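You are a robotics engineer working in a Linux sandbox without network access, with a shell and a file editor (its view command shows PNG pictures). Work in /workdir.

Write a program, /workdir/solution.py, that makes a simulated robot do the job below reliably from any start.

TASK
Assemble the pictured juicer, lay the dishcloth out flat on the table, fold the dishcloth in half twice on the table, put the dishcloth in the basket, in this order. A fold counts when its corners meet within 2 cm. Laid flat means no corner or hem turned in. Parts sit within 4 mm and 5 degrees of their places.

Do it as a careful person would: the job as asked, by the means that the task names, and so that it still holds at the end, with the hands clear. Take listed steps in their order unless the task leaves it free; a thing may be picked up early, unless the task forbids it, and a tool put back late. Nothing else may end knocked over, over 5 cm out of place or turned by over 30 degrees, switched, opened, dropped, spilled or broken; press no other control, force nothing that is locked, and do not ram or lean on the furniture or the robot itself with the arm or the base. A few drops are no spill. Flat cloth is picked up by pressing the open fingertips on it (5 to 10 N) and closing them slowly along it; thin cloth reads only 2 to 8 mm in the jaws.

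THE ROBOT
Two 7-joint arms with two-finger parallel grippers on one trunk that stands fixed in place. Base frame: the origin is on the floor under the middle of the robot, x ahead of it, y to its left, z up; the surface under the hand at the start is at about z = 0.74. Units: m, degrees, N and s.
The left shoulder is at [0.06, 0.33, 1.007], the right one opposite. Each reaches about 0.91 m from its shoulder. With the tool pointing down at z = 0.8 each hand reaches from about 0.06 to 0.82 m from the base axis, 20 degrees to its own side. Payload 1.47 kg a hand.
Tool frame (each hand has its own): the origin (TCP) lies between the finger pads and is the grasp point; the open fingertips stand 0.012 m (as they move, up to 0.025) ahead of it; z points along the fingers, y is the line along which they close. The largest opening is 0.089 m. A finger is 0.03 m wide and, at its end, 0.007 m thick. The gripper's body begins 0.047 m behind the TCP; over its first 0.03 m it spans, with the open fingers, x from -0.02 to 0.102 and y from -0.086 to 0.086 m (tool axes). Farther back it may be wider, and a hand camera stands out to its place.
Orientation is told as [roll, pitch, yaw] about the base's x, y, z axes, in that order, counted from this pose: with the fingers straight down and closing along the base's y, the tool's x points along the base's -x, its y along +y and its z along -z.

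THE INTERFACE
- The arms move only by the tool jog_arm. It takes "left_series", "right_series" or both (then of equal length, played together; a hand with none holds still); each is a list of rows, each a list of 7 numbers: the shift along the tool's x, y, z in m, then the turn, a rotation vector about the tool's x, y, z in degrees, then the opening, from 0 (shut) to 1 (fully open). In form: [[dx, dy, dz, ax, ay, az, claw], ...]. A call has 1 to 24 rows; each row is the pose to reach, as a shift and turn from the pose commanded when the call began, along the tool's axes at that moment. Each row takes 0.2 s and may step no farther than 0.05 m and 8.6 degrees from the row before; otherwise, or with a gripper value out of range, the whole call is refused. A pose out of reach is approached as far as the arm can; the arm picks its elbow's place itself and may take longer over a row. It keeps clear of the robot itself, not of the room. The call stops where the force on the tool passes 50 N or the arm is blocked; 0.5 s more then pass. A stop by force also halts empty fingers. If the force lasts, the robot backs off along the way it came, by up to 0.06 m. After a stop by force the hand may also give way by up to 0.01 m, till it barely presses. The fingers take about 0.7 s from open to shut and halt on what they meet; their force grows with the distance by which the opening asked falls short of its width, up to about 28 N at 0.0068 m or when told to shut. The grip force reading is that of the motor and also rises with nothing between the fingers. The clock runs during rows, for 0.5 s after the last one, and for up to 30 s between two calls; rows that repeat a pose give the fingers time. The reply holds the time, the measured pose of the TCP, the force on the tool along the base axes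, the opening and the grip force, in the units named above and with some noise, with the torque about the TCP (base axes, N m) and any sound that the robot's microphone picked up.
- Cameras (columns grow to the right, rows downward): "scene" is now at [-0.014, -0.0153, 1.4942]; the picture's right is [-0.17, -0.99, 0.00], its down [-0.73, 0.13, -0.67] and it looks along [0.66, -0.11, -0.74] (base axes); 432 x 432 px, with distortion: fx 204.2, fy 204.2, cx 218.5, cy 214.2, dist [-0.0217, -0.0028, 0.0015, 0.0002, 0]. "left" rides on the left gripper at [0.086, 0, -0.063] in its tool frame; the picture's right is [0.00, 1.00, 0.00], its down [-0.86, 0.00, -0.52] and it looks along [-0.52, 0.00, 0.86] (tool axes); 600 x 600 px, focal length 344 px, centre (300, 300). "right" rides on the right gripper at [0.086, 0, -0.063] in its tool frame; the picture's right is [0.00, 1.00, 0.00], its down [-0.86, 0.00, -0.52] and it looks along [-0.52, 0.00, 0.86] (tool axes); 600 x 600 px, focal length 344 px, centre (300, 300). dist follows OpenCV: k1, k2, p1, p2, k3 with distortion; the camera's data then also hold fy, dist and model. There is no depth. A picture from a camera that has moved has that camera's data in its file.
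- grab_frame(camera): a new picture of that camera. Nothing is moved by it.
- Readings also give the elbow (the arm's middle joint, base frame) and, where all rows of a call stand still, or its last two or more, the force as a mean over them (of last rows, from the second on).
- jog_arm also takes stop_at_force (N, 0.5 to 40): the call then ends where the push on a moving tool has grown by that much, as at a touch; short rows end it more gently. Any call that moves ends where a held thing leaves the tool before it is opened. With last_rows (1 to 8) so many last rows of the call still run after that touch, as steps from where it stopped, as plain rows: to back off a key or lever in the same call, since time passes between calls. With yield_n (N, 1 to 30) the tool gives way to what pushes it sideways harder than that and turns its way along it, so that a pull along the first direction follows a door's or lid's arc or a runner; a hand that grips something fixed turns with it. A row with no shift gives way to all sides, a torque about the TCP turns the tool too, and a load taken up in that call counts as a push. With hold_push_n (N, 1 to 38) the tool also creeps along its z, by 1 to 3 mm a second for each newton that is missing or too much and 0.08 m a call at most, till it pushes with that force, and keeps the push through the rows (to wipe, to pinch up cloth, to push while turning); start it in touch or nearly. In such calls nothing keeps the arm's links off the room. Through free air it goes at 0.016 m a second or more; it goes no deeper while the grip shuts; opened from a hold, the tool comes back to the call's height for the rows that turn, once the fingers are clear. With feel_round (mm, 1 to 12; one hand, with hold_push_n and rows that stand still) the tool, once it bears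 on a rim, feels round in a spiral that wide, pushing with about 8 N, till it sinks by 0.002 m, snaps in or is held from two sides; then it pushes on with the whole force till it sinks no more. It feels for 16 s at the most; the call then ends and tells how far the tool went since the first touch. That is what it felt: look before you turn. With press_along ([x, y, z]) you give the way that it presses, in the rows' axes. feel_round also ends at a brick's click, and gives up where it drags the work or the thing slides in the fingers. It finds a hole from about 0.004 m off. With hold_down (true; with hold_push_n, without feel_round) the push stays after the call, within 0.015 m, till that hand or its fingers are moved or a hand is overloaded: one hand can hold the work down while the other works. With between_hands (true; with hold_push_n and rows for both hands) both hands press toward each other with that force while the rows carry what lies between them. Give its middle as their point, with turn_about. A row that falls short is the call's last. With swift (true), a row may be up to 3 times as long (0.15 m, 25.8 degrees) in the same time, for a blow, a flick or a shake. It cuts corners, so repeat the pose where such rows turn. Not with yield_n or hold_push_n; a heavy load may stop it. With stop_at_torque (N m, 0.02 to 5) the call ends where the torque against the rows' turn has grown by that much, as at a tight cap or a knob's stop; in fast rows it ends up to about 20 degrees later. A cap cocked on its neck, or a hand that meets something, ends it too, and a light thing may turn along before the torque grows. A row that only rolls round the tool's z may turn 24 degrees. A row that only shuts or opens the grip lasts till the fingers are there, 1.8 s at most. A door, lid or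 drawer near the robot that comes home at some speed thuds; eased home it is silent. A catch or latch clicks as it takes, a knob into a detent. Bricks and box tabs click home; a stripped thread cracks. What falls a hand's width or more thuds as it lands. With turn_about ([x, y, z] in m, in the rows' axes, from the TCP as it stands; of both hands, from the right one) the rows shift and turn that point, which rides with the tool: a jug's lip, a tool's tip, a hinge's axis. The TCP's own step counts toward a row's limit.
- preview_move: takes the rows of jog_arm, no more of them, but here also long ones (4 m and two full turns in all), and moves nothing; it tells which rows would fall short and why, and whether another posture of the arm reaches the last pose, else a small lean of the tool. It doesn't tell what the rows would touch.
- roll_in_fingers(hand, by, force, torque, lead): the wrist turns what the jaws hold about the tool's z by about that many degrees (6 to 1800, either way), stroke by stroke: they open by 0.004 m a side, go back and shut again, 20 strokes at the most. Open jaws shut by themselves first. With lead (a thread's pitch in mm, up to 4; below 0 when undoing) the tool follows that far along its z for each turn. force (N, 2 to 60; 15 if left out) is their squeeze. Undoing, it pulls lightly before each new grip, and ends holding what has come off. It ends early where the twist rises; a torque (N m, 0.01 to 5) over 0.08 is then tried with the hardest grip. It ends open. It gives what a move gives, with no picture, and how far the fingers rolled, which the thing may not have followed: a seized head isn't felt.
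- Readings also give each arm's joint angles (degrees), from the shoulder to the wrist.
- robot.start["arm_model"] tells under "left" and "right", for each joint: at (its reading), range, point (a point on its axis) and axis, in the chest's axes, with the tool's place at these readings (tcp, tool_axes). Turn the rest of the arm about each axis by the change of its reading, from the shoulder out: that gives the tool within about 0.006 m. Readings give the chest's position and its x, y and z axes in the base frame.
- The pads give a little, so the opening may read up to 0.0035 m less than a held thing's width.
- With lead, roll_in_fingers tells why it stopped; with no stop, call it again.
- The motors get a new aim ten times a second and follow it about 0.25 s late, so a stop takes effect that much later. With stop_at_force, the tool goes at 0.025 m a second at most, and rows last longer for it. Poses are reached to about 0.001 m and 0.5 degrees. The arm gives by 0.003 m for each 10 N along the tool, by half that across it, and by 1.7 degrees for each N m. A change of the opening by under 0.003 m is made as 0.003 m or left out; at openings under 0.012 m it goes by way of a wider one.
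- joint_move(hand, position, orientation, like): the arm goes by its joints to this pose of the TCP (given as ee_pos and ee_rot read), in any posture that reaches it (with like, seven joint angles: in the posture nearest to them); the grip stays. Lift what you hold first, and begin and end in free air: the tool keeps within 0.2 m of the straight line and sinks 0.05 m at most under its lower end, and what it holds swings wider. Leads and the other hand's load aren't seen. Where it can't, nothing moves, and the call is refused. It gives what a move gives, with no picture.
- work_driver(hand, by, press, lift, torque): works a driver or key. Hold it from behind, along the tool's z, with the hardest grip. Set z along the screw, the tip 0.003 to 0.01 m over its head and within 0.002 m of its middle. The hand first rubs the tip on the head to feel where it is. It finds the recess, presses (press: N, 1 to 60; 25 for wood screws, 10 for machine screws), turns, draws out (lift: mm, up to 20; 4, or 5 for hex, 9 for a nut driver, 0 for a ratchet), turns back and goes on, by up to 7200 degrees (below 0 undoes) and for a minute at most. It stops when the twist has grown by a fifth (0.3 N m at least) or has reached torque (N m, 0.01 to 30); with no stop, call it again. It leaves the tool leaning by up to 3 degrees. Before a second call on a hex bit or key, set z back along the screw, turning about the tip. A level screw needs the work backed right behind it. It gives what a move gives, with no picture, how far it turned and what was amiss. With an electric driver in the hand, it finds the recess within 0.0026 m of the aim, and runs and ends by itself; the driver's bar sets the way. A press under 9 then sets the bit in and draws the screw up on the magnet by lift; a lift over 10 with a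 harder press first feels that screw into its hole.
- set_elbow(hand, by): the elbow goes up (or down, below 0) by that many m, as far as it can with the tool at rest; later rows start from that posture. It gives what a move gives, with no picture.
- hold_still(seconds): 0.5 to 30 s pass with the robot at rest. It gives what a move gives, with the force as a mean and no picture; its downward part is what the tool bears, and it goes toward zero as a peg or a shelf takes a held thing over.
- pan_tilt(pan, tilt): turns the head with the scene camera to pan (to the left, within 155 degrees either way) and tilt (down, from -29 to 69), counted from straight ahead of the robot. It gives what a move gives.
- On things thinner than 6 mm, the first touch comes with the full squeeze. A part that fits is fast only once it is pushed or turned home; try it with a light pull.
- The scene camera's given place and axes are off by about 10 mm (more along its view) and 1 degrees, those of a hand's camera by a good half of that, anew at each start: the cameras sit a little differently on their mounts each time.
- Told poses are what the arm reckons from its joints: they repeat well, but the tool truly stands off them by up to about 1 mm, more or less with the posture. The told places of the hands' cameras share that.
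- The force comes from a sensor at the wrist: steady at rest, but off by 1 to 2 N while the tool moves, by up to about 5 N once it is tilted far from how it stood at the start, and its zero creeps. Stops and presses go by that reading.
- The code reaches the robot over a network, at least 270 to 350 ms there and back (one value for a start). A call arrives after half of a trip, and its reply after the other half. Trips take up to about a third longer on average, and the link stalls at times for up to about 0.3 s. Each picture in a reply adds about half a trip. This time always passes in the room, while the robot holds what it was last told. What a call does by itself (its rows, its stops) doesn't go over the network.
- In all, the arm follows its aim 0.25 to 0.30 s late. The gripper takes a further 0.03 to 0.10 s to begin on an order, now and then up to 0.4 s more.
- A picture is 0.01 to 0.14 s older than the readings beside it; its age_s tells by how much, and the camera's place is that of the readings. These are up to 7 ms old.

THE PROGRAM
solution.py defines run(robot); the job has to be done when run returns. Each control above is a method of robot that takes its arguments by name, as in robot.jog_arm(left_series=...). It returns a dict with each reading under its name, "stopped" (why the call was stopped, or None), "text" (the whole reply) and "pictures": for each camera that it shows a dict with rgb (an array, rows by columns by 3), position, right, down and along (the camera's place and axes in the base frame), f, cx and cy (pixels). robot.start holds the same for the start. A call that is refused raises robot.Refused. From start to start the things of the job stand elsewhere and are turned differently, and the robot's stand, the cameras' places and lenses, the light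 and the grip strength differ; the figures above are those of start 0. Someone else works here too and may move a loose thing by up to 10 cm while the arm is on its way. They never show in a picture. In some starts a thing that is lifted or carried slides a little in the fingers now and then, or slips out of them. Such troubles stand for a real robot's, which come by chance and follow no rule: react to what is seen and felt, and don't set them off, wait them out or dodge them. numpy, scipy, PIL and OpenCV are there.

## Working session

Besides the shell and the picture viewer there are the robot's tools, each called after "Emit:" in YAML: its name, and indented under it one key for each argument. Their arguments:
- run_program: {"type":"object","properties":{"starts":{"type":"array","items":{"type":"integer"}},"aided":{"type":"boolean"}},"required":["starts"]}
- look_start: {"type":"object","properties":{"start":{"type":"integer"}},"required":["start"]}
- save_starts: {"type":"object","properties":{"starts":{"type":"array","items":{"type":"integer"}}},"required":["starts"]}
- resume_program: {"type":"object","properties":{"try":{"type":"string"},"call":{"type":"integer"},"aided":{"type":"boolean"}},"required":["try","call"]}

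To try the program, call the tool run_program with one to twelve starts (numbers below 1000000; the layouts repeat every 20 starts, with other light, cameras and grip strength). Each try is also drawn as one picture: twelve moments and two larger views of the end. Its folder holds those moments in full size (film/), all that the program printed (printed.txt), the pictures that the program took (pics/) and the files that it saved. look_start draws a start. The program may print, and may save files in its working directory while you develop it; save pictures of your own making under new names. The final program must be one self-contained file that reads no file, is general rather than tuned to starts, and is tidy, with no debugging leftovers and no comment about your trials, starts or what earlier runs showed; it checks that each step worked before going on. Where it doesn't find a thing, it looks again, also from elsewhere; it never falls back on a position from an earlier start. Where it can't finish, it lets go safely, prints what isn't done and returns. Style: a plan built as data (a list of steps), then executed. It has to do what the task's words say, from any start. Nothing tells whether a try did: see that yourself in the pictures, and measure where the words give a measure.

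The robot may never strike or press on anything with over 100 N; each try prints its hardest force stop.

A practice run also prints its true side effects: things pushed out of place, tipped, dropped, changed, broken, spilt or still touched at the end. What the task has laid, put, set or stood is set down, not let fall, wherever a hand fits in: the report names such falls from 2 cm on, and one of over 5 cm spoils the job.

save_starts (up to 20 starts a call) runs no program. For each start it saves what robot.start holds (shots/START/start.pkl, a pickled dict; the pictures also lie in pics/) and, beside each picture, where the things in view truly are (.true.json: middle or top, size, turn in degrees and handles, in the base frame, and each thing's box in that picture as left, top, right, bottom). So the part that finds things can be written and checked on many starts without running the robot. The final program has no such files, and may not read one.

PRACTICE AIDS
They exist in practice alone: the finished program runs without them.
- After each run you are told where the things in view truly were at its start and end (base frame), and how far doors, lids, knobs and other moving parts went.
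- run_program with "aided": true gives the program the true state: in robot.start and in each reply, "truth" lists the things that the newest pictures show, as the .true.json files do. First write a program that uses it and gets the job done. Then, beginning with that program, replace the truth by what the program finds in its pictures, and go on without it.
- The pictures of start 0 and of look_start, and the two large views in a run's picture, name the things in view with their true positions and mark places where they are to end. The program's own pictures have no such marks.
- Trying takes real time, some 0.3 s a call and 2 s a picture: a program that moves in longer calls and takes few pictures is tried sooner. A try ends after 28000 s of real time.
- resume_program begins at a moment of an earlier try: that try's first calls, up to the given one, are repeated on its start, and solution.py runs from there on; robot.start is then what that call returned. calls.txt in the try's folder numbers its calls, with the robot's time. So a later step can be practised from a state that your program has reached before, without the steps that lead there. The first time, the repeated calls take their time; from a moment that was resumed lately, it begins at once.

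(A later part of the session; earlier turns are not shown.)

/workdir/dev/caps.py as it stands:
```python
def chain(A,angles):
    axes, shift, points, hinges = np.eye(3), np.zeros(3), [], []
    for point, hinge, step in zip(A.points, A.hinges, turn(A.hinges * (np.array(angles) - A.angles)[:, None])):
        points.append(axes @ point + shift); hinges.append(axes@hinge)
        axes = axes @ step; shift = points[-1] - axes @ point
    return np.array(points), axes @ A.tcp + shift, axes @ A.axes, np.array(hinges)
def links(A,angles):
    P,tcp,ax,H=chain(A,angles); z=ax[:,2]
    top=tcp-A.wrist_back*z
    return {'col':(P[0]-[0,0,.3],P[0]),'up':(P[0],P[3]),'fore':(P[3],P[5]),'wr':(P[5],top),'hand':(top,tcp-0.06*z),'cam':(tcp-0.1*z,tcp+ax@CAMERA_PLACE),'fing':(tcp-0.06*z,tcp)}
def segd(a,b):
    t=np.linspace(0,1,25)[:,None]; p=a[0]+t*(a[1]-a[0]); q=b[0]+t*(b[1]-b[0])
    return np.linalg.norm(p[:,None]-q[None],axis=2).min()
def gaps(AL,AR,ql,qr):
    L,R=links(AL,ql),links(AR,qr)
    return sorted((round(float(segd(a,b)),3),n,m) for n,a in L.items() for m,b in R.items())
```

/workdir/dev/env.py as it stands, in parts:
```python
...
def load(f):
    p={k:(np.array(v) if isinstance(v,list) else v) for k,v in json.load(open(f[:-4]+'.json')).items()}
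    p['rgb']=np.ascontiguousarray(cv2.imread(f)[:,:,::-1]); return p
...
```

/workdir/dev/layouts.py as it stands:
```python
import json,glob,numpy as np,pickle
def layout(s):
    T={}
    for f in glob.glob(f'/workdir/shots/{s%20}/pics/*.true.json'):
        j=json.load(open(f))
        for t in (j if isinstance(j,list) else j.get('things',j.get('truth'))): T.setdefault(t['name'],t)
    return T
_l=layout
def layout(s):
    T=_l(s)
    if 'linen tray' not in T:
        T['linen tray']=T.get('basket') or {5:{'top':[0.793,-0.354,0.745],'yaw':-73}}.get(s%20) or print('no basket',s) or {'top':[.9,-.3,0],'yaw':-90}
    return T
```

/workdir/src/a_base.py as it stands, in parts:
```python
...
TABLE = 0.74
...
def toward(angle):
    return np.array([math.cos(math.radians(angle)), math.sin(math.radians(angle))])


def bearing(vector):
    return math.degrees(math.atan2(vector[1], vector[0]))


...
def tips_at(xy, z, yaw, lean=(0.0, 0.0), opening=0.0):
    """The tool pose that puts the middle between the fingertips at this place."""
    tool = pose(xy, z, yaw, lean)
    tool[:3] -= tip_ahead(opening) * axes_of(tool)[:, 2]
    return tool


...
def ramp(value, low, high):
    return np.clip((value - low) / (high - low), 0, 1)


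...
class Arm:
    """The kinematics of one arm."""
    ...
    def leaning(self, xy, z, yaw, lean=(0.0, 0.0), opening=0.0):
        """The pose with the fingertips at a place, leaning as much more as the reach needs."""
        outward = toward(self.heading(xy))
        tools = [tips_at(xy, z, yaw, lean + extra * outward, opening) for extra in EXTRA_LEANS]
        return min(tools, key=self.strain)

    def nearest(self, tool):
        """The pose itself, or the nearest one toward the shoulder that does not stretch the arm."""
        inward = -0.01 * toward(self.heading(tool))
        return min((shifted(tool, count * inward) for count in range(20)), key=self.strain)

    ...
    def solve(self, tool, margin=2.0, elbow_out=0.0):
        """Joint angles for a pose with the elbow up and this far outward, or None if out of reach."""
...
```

View /workdir/v/m.png

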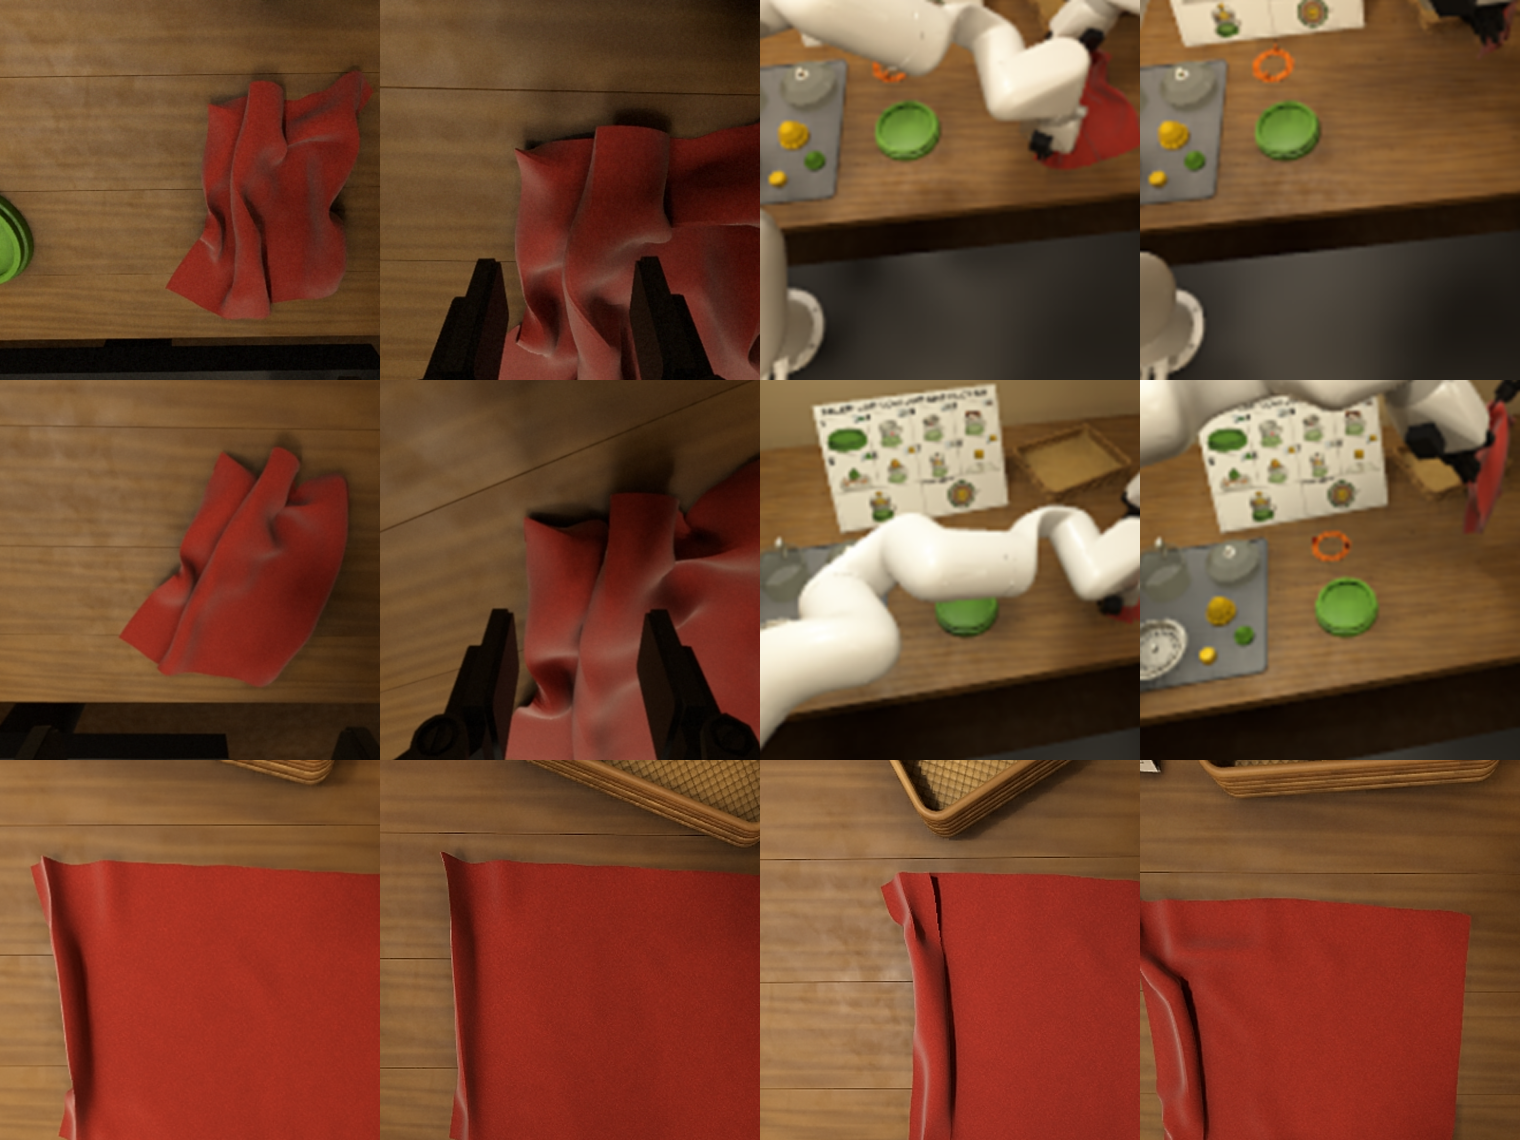

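```bash
cd /workdir && cat > dev/t1.py <<'E'
exec(open('dev/env.py').read()); exec(open('dev/caps.py').read()); exec(open('dev/layouts.py').read())
st=pickle.load(open('shots/1/start.pkl','rb')); AL,AR=Arm(st,'left'),Arm(st,'right')
from functools import lru_cache
def gap(ql,qr): return (0,'x','LR'[qr is None]) if ql is None or qr is None else min((d+(0.02 if a=='cam' else 0.03 if a=='fing' else 0),a,b) for d,a,b in gaps(AL,AR,ql,qr))
@lru_cache(None)
def QL(x,y,z,yaw,ex): return AL.solve(AL.leaning((x,y),TABLE+z,yaw,ex*ramp(-y,0.02,0.35)*ramp(z,0.06,0.28)*toward(-90)))
@lru_cache(None)
def QR(x,y,z,out,lx,ly): return AR.solve(AR.leaning((x,y),TABLE+z,90,np.array([lx,ly])*ramp(z,0.06,0.28)),elbow_out=out)
R=[]
for yaw,ex,out,(lx,ly) in itertools.product((90,),(45,60),(0,0.16),((0,0),(0,25),(-10,25),(15,22),(0,35),(15,35))):
    row=[]
    for xe in (0.195,0.245,0.295,0.345):
        row.append(min(gap(QL(xe+0.056,y,z,yaw,ex),QR(xe+0.264,y,z,out,lx,ly))+(y,) for y,z in ((-0.17,0.01),(-0.19,0.08),(-0.24,0.18),(-0.2,0.38),(-0.28,0.38),(-0.36,0.38),(-0.43,0.38),(-0.49,0.38))))
    R.append((min(row)[0],yaw,ex,out,lx,ly,['%d%s%s%.2f'%(d*1000,a[0],b[0],y) for d,a,b,y in row]))
for r in sorted(R,reverse=True)[:12]: print(r[1:])
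for out,lean in ((0.16,(0,0)),(0.16,(0,25)),(0.2,(0,35))):
  r=[]
  for s in (0,5,6,7,11,12,14,19,16):
    c=np.array(layout(s)['dishcloth']['own_corners']); b=bearing(c[0]-c[3]); u=toward(b)
    m=min(gap(AL.solve(AL.nearest(tips_at(c[3][:2]+.025*u,z,b+90))),AR.solve(AR.leaning(c[0][:2]-.025*u,TABLE+0.03,b+90,np.array(lean)),elbow_out=out)) for z in (0.95,0.85,0.76))
    r.append('%d%s%s'%(m[0]*1000,m[1][0],m[2][0]))
  print(out,lean,r)
E
python3 dev/t1.py
```

```text
(90, 60, 0.16, 15, 35, ['157cf-0.49', '160hf-0.19', '154hf-0.19', '145hf-0.17'])
(90, 60, 0.16, 0, 35, ['147cf-0.49', '150cf-0.49', '145cf-0.49', '145hf-0.17'])
(90, 60, 0.16, 15, 22, ['144cf-0.49', '149cf-0.49', '152cf-0.49', '145hf-0.17'])
(90, 45, 0.16, 15, 35, ['138cf-0.49', '149cf-0.49', '151hf-0.19', '145hf-0.19'])
(90, 60, 0.16, 0, 25, ['138cf-0.49', '139cf-0.49', '132cf-0.49', '145hf-0.17'])
(90, 45, 0.16, 0, 35, ['129cf-0.49', '136cf-0.49', '138cf-0.49', '145hf-0.17'])
(90, 45, 0.16, 15, 22, ['128cf-0.49', '136cf-0.49', '142cf-0.43', '143hf-0.19'])
(90, 45, 0.16, 0, 25, ['122cf-0.49', '126cf-0.49', '126cf-0.49', '130cf-0.43'])
(90, 60, 0.16, -10, 25, ['124cf-0.49', '122cf-0.49', '110cf-0.49', '135cf-0.49'])
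(90, 45, 0.16, -10, 25, ['105cf-0.49', '109cf-0.49', '105cf-0.49', '119cf-0.43'])
(90, 60, 0, 0, 35, ['102cf-0.49', '98cf-0.49', '93cf-0.49', '90hf-0.19'])
(90, 60, 0, 0, 25, ['108hf-0.19', '102hf-0.19', '95hf-0.19', '88hf-0.19'])
0.16 (0, 0) ['127cf', '179hw', '165hf', '146cf', '116cf', '177cf', '208hf', '127cf', '178cf']
0.16 (0, 25) ['162cf', '196hf', '210cf', '175cf', '126cf', '200hf', '245hf', '152cf', '213hf']
0.2 (0, 35) ['174hf', '200hf', '213hf', '204cf', '153cf', '204hf', '249hf', '184cf', '216hf']
```

```bash
cd /workdir && cat src/a_base.py
```

```text
"""Assemble the juicer, spread the dishcloth, fold it twice and lay it in the basket.

Lengths are in metres and angles in degrees, in the base frame.  A tool pose is the
vector [x, y, z, lean_x, lean_y, yaw]: the fingers point down, turned by yaw, and then
lean toward the level direction (lean_x, lean_y) by that vector's length.
"""
import itertools
import math
from dataclasses import dataclass, replace
from functools import cached_property

import cv2
import numpy as np
from scipy.ndimage import gaussian_filter1d
from scipy.optimize import least_squares, minimize
from scipy.spatial.transform import Rotation

TABLE = 0.74
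HIGH = 1.12
FULL_OPENING = 0.0888
FINGER_WIDTH = 0.03
HANDS = ("left", "right")
UP = np.array([0.0, 0.0, 1.0])
FINGERS_DOWN = np.diag([-1.0, 1.0, -1.0])
CAMERA_PLACE = np.array([0.086, 0.0, -0.063])
CAMERA_PITCH = 31.1
CAMERA_AXES = np.array([[0, -0.856, -0.517], [1, 0, 0], [0, -0.517, 0.856]])
WRIST_REACH = (0.16, 0.637)
EXTRA_LEANS = sorted(range(-45, 64, 3), key=abs)


class Trouble(Exception):
    """A step has not worked."""


# ---------------------------------------------------------------- geometry

def length(vector):
    return float(np.linalg.norm(vector))


def unit(vector):
    return np.asarray(vector, float) / (length(vector) + 1e-12)


def toward(angle):
    return np.array([math.cos(math.radians(angle)), math.sin(math.radians(angle))])


def bearing(vector):
    return math.degrees(math.atan2(vector[1], vector[0]))


def across(vector):
    """A level vector turned to the left by a right angle."""
    return np.array([-vector[1], vector[0]])


def wrap(angle, span=360.0):
    return (angle + span / 2) % span - span / 2


def turn(vector):
    return Rotation.from_rotvec(np.radians(vector)).as_matrix()


def pose(xy, z, yaw, lean=(0.0, 0.0)):
    return np.array([xy[0], xy[1], z, lean[0], lean[1], yaw], float)


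def shifted(start, xy=(0.0, 0.0), z=0.0):
    return start + pose(xy, z, 0.0)


def at_height(start, z):
    return shifted(start, z=z - start[2])


def axes_of(tool):
    """The tool's x, y and z as columns."""
    return turn([tool[4], -tool[3], 0.0]) @ turn(UP * tool[5]) @ FINGERS_DOWN


def pose_of(position, axes):
    lean = unit(axes[:2, 2]) * math.degrees(math.acos(np.clip(-axes[2, 2], -1, 1)))
    upright = turn([-lean[1], lean[0], 0.0]) @ axes
    return pose(position, position[2], bearing(-upright[:, 0]), lean)


def tip_ahead(opening):
    """How far the fingertips stand ahead of the tool's origin."""
    return float(np.interp(opening, [0, 0.036, 0.058, 0.075, FULL_OPENING],
                           [0.0257, 0.025, 0.0215, 0.017, 0.012]))


def finger_points(opening):
    """Points on the outside of each finger, in the tool's axes."""
    return np.array([[(x * FINGER_WIDTH / 2, side * (opening / 2 + thick), tip_ahead(opening) - back)
                      for x in (-1, 0, 1)
                      for back, thick in ((0, 0), (0, 0.007), (0.02, 0.012), (0.04, 0.024), (0.059, 0.042),
                                          (0.059, 0))] for side in (-1, 1)])


def tips_at(xy, z, yaw, lean=(0.0, 0.0), opening=0.0):
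    """The tool pose that puts the middle between the fingertips at this place."""
    tool = pose(xy, z, yaw, lean)
    tool[:3] -= tip_ahead(opening) * axes_of(tool)[:, 2]
    return tool


def viewpoint(target, distance, yaw, slant=0.0):
    """The tool pose whose camera looks at a point, this far slanted from the vertical."""
    tool = pose(target, target[2], yaw, toward(yaw) * (slant - CAMERA_PITCH))
    tool[:3] -= axes_of(tool) @ (CAMERA_PLACE + distance * CAMERA_AXES[:, 2])
    return tool


# ---------------------------------------------------------------- pictures

def ramp(value, low, high):
    return np.clip((value - low) / (high - low), 0, 1)


class View:
    """A picture, with its camera's place corrected by the fitted mount."""

    def __init__(self, picture, mount=np.zeros(6), cast=(0.0, 0.0), opening=FULL_OPENING):
        told = np.column_stack([picture["right"], picture["down"], picture["along"]])
        self.place = picture["position"] + told @ mount[:3]
        self.axes = told @ turn(mount[3:])
        self.focal = np.array([picture["f"], picture.get("fy", picture["f"])])
        self.centre = np.array([picture["cx"], picture["cy"]]) - 0.5
        self.rgb = np.ascontiguousarray(picture["rgb"])
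        self.cast = cast
        self.fingers = picture["position"] + (finger_points(opening) - CAMERA_PLACE) @ CAMERA_AXES @ told.T
        if picture.get("dist") is not None:
            lens = np.diag([*self.focal, 1.0])
            lens[:2, 2] = self.centre
            self.rgb = cv2.undistort(self.rgb, lens, np.array(picture["dist"], float))

    def pixels(self, points):
        seen = (points - self.place) @ self.axes
        return seen[..., :2] / np.maximum(seen[..., 2:], 1e-3) * self.focal + self.centre

    def rays(self, pixels):
        flat = (np.asarray(pixels, float) - self.centre) / self.focal
        return np.concatenate([flat, np.ones_like(flat[..., :1])], -1) @ self.axes.T

    def sample(self, image, points):
        """The values of an image of this view where the points appear, zero outside."""
        pixels = self.pixels(points).astype(np.float32)
        values = cv2.remap(image, pixels.reshape(-1, *pixels.shape[-2:]), None, cv2.INTER_LINEAR)
        return values.reshape(pixels.shape[:-1] + image.shape[2:])

    @cached_property
    def light(self):
        return np.log(cv2.GaussianBlur(self.rgb.astype(np.float32), (0, 0), 0.8) + 6)

    @cached_property
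    def edges(self):
        return edge_field(self.light, 0.04)

    @cached_property
    def unhidden(self):
        """One where the room shows, zero on the fingers and the gripper's body."""
        hidden = np.zeros(self.rgb.shape[:2], np.float32)
        hidden[-50:] = 1
        for finger in self.pixels(self.fingers).astype(np.int32):
            cv2.fillConvexPoly(hidden, cv2.convexHull(finger), 1)
        return 1 - cv2.dilate(hidden, np.ones((25, 25)))

    @cached_property
    def tint(self):
        """Red over green and green over blue, as logarithms, without the colour cast."""
        red, green, blue = cv2.split(self.light)
        return red - green - self.cast[0], green - blue - self.cast[1]

    @cached_property
    def colours(self):
        """For each colour, how surely each pixel has it."""
        warm, gold = self.tint
        lit = ramp(self.light.max(2), 3.3, 3.7)
        ranges = {
            "green": ramp(warm, 0.05, -0.08) * ramp(gold, 0.2, 0.35),
            "yellow": ramp(warm, 0.0, 0.08) * ramp(gold - 1.43 * warm, 0.25, 0.5),
            "orange": ramp(warm, 0.5, 0.62) * ramp(gold - 0.5 * warm, -0.1, 0.05),
            "red": ramp(warm - gold, 0.1, 0.34),
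            "wicker": ramp(gold - warm, 0.2, 0.36) * ramp(warm, 0.12, 0.22),
            "pale": ramp(np.hypot(warm - 0.08, gold - 0.14), 0.3, 0.2),
            "wood": ramp(np.hypot(warm - 0.4, gold - 0.57), 0.3, 0.2),
        }
        return {name: (share * lit).astype(np.float32) for name, share in ranges.items()}


def edge_field(light, faint):
    """Cosine and sine of twice the edges' normal angle, weighted by their distinctness."""
    gx = cv2.Sobel(light, cv2.CV_32F, 1, 0, scale=0.125)
    gy = cv2.Sobel(light, cv2.CV_32F, 0, 1, scale=0.125)
    xx, yy, xy = (gx * gx).sum(2), (gy * gy).sum(2), (gx * gy).sum(2)
    size = np.sqrt(xx + yy) + 1e-6
    return np.dstack([xx - yy, 2 * xy]) / (size * (size + faint))[..., None]


def colour_cast(pictures):
    """How far the camera shifts the tint of the wooden top."""
    tints = np.concatenate([np.dstack(View(picture).tint)[:360:4, ::4].reshape(-1, 2) for picture in pictures])
    wood = tints[(tints[:, 0] > 0.18) & (tints[:, 0] < 0.6) & (tints[:, 1] > 0.32)]
    return tuple(float(shift) for shift in np.median(wood, 0) - (0.42, 0.6))


def fit_mount(pictures):
    """The shift and turn of a hand's camera that make the rays of common features meet."""
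    views = [View(picture) for picture in pictures]
    sift, features = cv2.SIFT_create(nfeatures=1500, contrastThreshold=0.02), []
    for view in views:
        grey = cv2.cvtColor(view.rgb, cv2.COLOR_RGB2GRAY)
        lit = cv2.erode((cv2.blur(grey, (5, 5)) > 30).astype(np.uint8), np.ones((9, 9), np.uint8))
        keys, marks = sift.detectAndCompute(grey, lit)
        if len(keys) > 10:
            rays = view.rays(np.array([key.pt for key in keys]) - 0.25) @ view.axes
            features.append((view, rays, np.sqrt(marks / marks.sum(1, keepdims=True))))
    pairs = [((a[0].place, b[0].place), (a[0].axes, b[0].axes), (a[1][m.queryIdx], b[1][m.trainIdx]))
             for a, b in itertools.combinations(features, 2)
             for m, second in cv2.BFMatcher().knnMatch(a[2], b[2], k=2)
             if m.distance < 0.8 * second.distance]
    if len(pairs) < 60:
        raise Trouble("the camera shows too little to be calibrated")
    places, axes, rays = (np.array(column) for column in zip(*pairs))

    def meet(mount):
        origin = places + axes @ mount[:3]
        way = np.einsum("npab,npb->npa", axes @ turn(mount[3:]), rays)
        base, normal = origin[:, 1] - origin[:, 0], np.cross(way[:, 0], way[:, 1])
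        size = np.linalg.norm(normal, axis=1) + 1e-9
        depth = (np.cross(base, way[:, 1]) * normal).sum(1) / size ** 2
        return (base * normal).sum(1) / size, origin[:, 0, 2] + depth * way[:, 0, 2], size

    mount, spread = np.zeros(6), np.array([0.005] * 3 + [0.6] * 3)
    for gate in (0.025, 0.008, 0.003, 0.0015):
        miss, height, size = meet(mount)
        good = (abs(miss) < gate) & (height > TABLE - 0.04) & (height < TABLE + 0.3) & (size > 0.05)
        mount = least_squares(lambda m: np.r_[meet(m)[0][good], 0.0005 * m / spread], mount,
                              loss="soft_l1", f_scale=gate / 4, x_scale=spread).x
    return mount


class Map:
    """A level grid of points; rows run along x and columns along y."""

    def __init__(self, centre, half, step):
        self.step = step
        self.origin = np.asarray(centre[:2], float) - half
        counts = np.ceil(2 * np.broadcast_to(half, 2) / step).astype(int) + 1
        self.xy = self.origin + step * np.moveaxis(np.indices(counts), 0, -1)

    def of(self, view, image, z):
        return view.sample(image, np.dstack([self.xy, np.full(self.xy.shape[:2], z)]))

    def peak(self, image):
        return self.xy[np.unravel_index(np.argmax(image), image.shape)]


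# ---------------------------------------------------------------- the robot

class Arm:
    """The kinematics of one arm."""

    def __init__(self, start, hand):
        model = start["arm_model"][hand]
        chest, origin = np.array(start["chest axes"]).T, np.array(start["chest position"])
        self.sign = 1 if hand == "left" else -1
        self.angles = np.array(model["at"], float)
        self.low, self.high = np.array(model["range"], float).T
        self.points = np.array(model["point"]) @ chest.T + origin
        self.hinges = np.array([unit(chest @ axis) for axis in model["axis"]])
        self.tcp = chest @ model["tcp"] + origin
        self.axes = Rotation.from_matrix(chest @ np.array(model["tool_axes"]).T).as_matrix()
        wrist = (self.tcp - self.points[5]) @ self.axes
        self.wrist_back, self.wrist_aside = wrist[2], length(wrist[:2])

    def heading(self, xy):
        return bearing(np.asarray(xy[:2]) - self.points[0, :2])

    def roll(self, tool):
        """How far the wrist is rolled from the middle of its range."""
        return wrap(tool[5] - self.heading(tool) - 180)

    def strain(self, tool):
        """By how much the wrist would be too far from the shoulder, or too near to it."""
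        hand = (tool[:3] - self.points[0]) @ axes_of(tool)
        span = math.hypot(hand[2] - self.wrist_back, length(hand[:2]) - self.wrist_aside)
        return max(span - WRIST_REACH[1], WRIST_REACH[0] - span, 0.0)

    def leaning(self, xy, z, yaw, lean=(0.0, 0.0), opening=0.0):
        """The pose with the fingertips at a place, leaning as much more as the reach needs."""
        outward = toward(self.heading(xy))
        tools = [tips_at(xy, z, yaw, lean + extra * outward, opening) for extra in EXTRA_LEANS]
        return min(tools, key=self.strain)

    def nearest(self, tool):
        """The pose itself, or the nearest one toward the shoulder that does not stretch the arm."""
        inward = -0.01 * toward(self.heading(tool))
        return min((shifted(tool, count * inward) for count in range(20)), key=self.strain)

    def arc(self, start, end):
        """Poses that lead round the shoulder from one pose to another."""
        shoulder, ends = self.points[0, :2], []
        for tool in (start, end):
            ends.append([length(tool[:2] - shoulder), self.heading(tool), *tool[2:5], self.roll(tool)])
        count = 1 + int(abs(ends[1][1] - ends[0][1]) / 25)
        return [pose(shoulder + radius * toward(heading), z, heading + 180 + roll, lean)
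                for radius, heading, z, *lean, roll in np.linspace(*ends, count + 1)[1:]]

    def solve(self, tool, margin=2.0, elbow_out=0.0):
        """Joint angles for a pose with the elbow up and this far outward, or None if out of reach."""
        angles = np.array([-self.sign * self.heading(tool), 10, 0, 110, 0, 60,
                           np.clip(self.sign * self.roll(tool), -165, 165)], float)
        angles += elbow_out * np.array([-300, 200, 350, 0, -200, 0, 0])
        wanted, outward = axes_of(tool), np.r_[toward(self.heading(tool) + 90 * self.sign), 0]
        for count in range(70):
            axes, shift, points, hinges = np.eye(3), np.zeros(3), [], []
            for point, hinge, step in zip(self.points, self.hinges,
                                          turn(self.hinges * (angles - self.angles)[:, None])):
                points.append(axes @ point + shift)
                hinges.append(axes @ hinge)
                axes = axes @ step
                shift = points[-1] - axes @ point
            tcp = axes @ self.tcp + shift
            twist = Rotation.from_matrix(wanted @ (axes @ self.axes).T).as_rotvec()
            miss = np.r_[tool[:3] - tcp, 0.3 * twist]
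            if count > 12 and length(miss) < 5e-4:
                return angles
            jacobian = np.vstack([np.cross(hinges, tcp - np.array(points)).T, 0.3 * np.array(hinges).T])
            inverse = jacobian.T @ np.linalg.inv(jacobian @ jacobian.T + 4e-4 * np.eye(6))
            change = np.degrees(inverse @ miss)
            if count < 40:
                wish = -angles * [0, 0, 0.3, 0, 0.1, 0, 0]
                if elbow_out:
                    sway = np.cross(hinges[:3], points[3] - np.array(points[:3])) @ outward
                    wish = np.r_[1500 * sway * (elbow_out - outward @ (points[3] - points[0])), np.zeros(4)]
                change += (np.eye(7) - inverse @ jacobian) @ wish
            change *= min(1, 17 / (abs(change).max() + 1e-9))
            angles = np.clip(angles + change, self.low + margin, self.high - margin)
        return None


class Body:
    """The robot, moved by poses in the base frame."""

    def __init__(self, robot):
        self.robot, self.reading = robot, robot.start
        self.arms = {hand: Arm(robot.start, hand) for hand in HANDS}
        self.opening = {hand: self.width(hand) for hand in HANDS}
        self.aim = {hand: self.tool(hand) for hand in HANDS}
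        self.cameras = {}

    def tool(self, hand):
        """The measured pose, with its yaw counted along the wrist's range."""
        arm = self.arms[hand]
        axes = Rotation.from_euler("xyz", self.reading[hand + "_ee_rot"], degrees=True).as_matrix()
        tool = pose_of(np.array(self.reading[hand + "_ee_pos"], float), axes @ FINGERS_DOWN)
        rough = arm.heading(tool) + 180 + arm.sign * self.reading[hand + "_joint angles"][6]
        tool[5] = rough + wrap(tool[5] - rough)
        return tool

    def width(self, hand):
        return self.reading[hand + "_grip_width"]

    def force(self, hand):
        return np.array(self.reading.get(hand + "_mean force", self.reading[hand + "_wrist_force"]))

    def heard_click(self):
        return any(sound in str(self.reading.get("heard")) for sound in ("snap", "click"))

    def reaches(self, hand, *tools):
        arm = self.arms[hand]
        return all(abs(arm.roll(tool)) < 165 and arm.solve(tool, 4.0) is not None for tool in tools)

    def rows(self, ways, step):
        """Cut the ways into rows that the hands play together."""
        rows = {hand: [np.r_[self.aim[hand], self.opening[hand]]] for hand in ways}
        for goals in zip(*ways.values()):
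            spans = {}
            for hand, goal in zip(ways, goals):
                arm, last = self.arms[hand], rows[hand][-1]
                span = np.r_[goal, last[6]][:7] - last
                span[5] = wrap(span[5])
                if abs(span[5]) > 20:
                    span[5] = arm.heading(goal) + 180 + arm.roll(goal) - last[5]
                spans[hand] = span
            count = max(math.ceil(max(length(span[:3]) / step, (length(span[3:5]) + abs(span[5])) / 8.4, 1))
                        for span in spans.values())
            for hand, span in spans.items():
                rows[hand] += list(np.linspace(rows[hand][-1], rows[hand][-1] + span, count + 1)[1:])
        return {hand: series[1:] for hand, series in rows.items()}

    def follow(self, ways, step=0.04, wait=0, **options):
        """Lead the hands through equally many poses each; tell whether they were stopped.

        A seventh number in a pose is the opening to reach with it.
        """
        rows = {hand: series + series[-1:] * wait for hand, series in self.rows(ways, step).items()}
        for first in range(0, max(map(len, rows.values())), 24):
            series = {}
            for hand in ways:
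                base, axes = self.aim[hand], axes_of(self.aim[hand])
                series[hand + "_series"] = [
                    [*((row[:3] - base[:3]) @ axes).tolist(),
                     *Rotation.from_matrix(axes.T @ axes_of(row)).as_rotvec(degrees=True).tolist(),
                     float(np.clip(row[6] / FULL_OPENING, 0, 1))] for row in rows[hand][first:first + 24]]
            self.reading = self.robot.jog_arm(**series, **options)
            for hand in ways:
                self.note_end(hand, rows[hand][first:first + 24], options)
            if self.halted():
                break
        return self.halted()

    def halted(self):
        return bool(self.reading["stopped"]) or "out of reach" in self.reading["text"]

    def note_end(self, hand, rows, options=()):
        """Keep track of the commanded pose, which the next call's rows count from."""
        tool, end = self.tool(hand), rows[-1].copy()
        if self.halted():
            way = np.array([np.r_[self.aim[hand], self.opening[hand]], *rows])
            way = np.linspace(way[:-1], way[1:], 50, axis=1).reshape(-1, 7)[::-1]
            end = way[np.argmin(np.linalg.norm((way[:, :6] - tool) * [1, 1, 1, 0.001, 0.001, 0.001], axis=1))]
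        unloaded = tool[:3] - 0.0003 * self.force(hand) * (length(self.force(hand)) > 3)
        if "feel_round" in options:
            end[:3] = unloaded
        elif "hold_push_n" in options:
            along = axes_of(end)[:, 2]
            end[:3] += along * (along @ (unloaded - end[:3]))
        if length(end[:3] - unloaded) > 0.004 or length(end[3:6] - tool[3:]) > 3:
            end[:6] = np.r_[unloaded, tool[3:]]
        self.aim[hand], self.opening[hand] = end[:6], end[6]

    def move(self, hand, *goals, **options):
        return self.follow({hand: goals}, **options)

    def settle(self, hand, goal):
        """Go to a pose in free air and take up what is left of the miss."""
        self.move(hand, goal, wait=1)
        for _ in range(2):
            miss = self.tool(hand)[:3] - goal[:3]
            if length(miss) < 0.0009:
                break
            self.aim[hand][:3] += 0.7 * miss
            self.move(hand, goal, wait=1)

    def grip(self, hand, opening, rows=1):
        openings = np.linspace(self.opening[hand], opening, rows + 1)[1:]
        self.move(hand, *(np.r_[self.aim[hand], each] for each in openings), wait=2)

    def rise(self, hand, z=HIGH):
        tool = self.aim[hand]
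        if tool[2] < z - 0.01:
            self.move(hand, at_height(tool, min(z, tool[2] + 0.05)), self.arms[hand].nearest(at_height(tool, z)))

    def swing(self, hand, goal, elbow_out=0.0):
        """Go by the joints, high above the table, into the posture with the elbow up."""
        self.rise(hand, min(HIGH, goal[2]))
        angles = self.arms[hand].solve(goal, elbow_out=elbow_out)
        if angles is None:
            raise Trouble(f"the {hand} hand cannot reach a pose")
        told = Rotation.from_matrix(axes_of(goal) @ FINGERS_DOWN).as_euler("xyz", degrees=True)
        try:
            self.reading = self.robot.joint_move(hand=hand, position=goal[:3].tolist(),
                                                 orientation=told.tolist(), like=angles.tolist())
        except self.robot.Refused:
            self.move(hand, goal)
        else:
            self.aim[hand] = self.tool(hand)
            self.note_end(hand, [np.r_[goal[:5], self.aim[hand][5] + wrap(goal[5] - self.aim[hand][5]),
                                       self.opening[hand]]])

    def travel(self, hand, goal, level, opening=None):
        """Take a hand to a pose by way of a height that clears what is in between."""
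        arm = self.arms[hand]
        start, end = (arm.nearest(at_height(tool, max(level, tool[2]))) for tool in (self.aim[hand], goal))
        way = [start, start] if self.aim[hand][2] < level - 0.005 else []
        way += arm.arc(start, end)
        way[-1] = np.r_[end, self.opening[hand] if opening is None else opening]
        if self.move(hand, *way, goal):
            self.swing(hand, arm.nearest(at_height(goal, max(goal[2], level + 0.08))))
            if self.move(hand, np.r_[goal, way[-1][6]]):
                raise Trouble(f"the {hand} hand is held up on its way")

    def park(self, hand):
        self.swing(hand, pose((0.3, 0.55 * self.arms[hand].sign), HIGH, 180))

    def picture(self, camera):
        return self.robot.grab_frame(camera=camera)["pictures"][camera]

    def look(self, hand):
        return View(self.picture(hand), *self.cameras[hand], self.width(hand))

    def survey(self, hand, viewpoints):
        """Pictures from several poses; the first survey also calibrates the camera."""
        pictures = []
        for tool in viewpoints:
            self.swing(hand, tool)
            if self.opening[hand] < FULL_OPENING - 0.004:
                self.grip(hand, FULL_OPENING)
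            pictures.append(self.picture(hand))
        if hand not in self.cameras:
            self.cameras[hand] = fit_mount(pictures), colour_cast(pictures)
        return [View(picture, *self.cameras[hand]) for picture in pictures]
```

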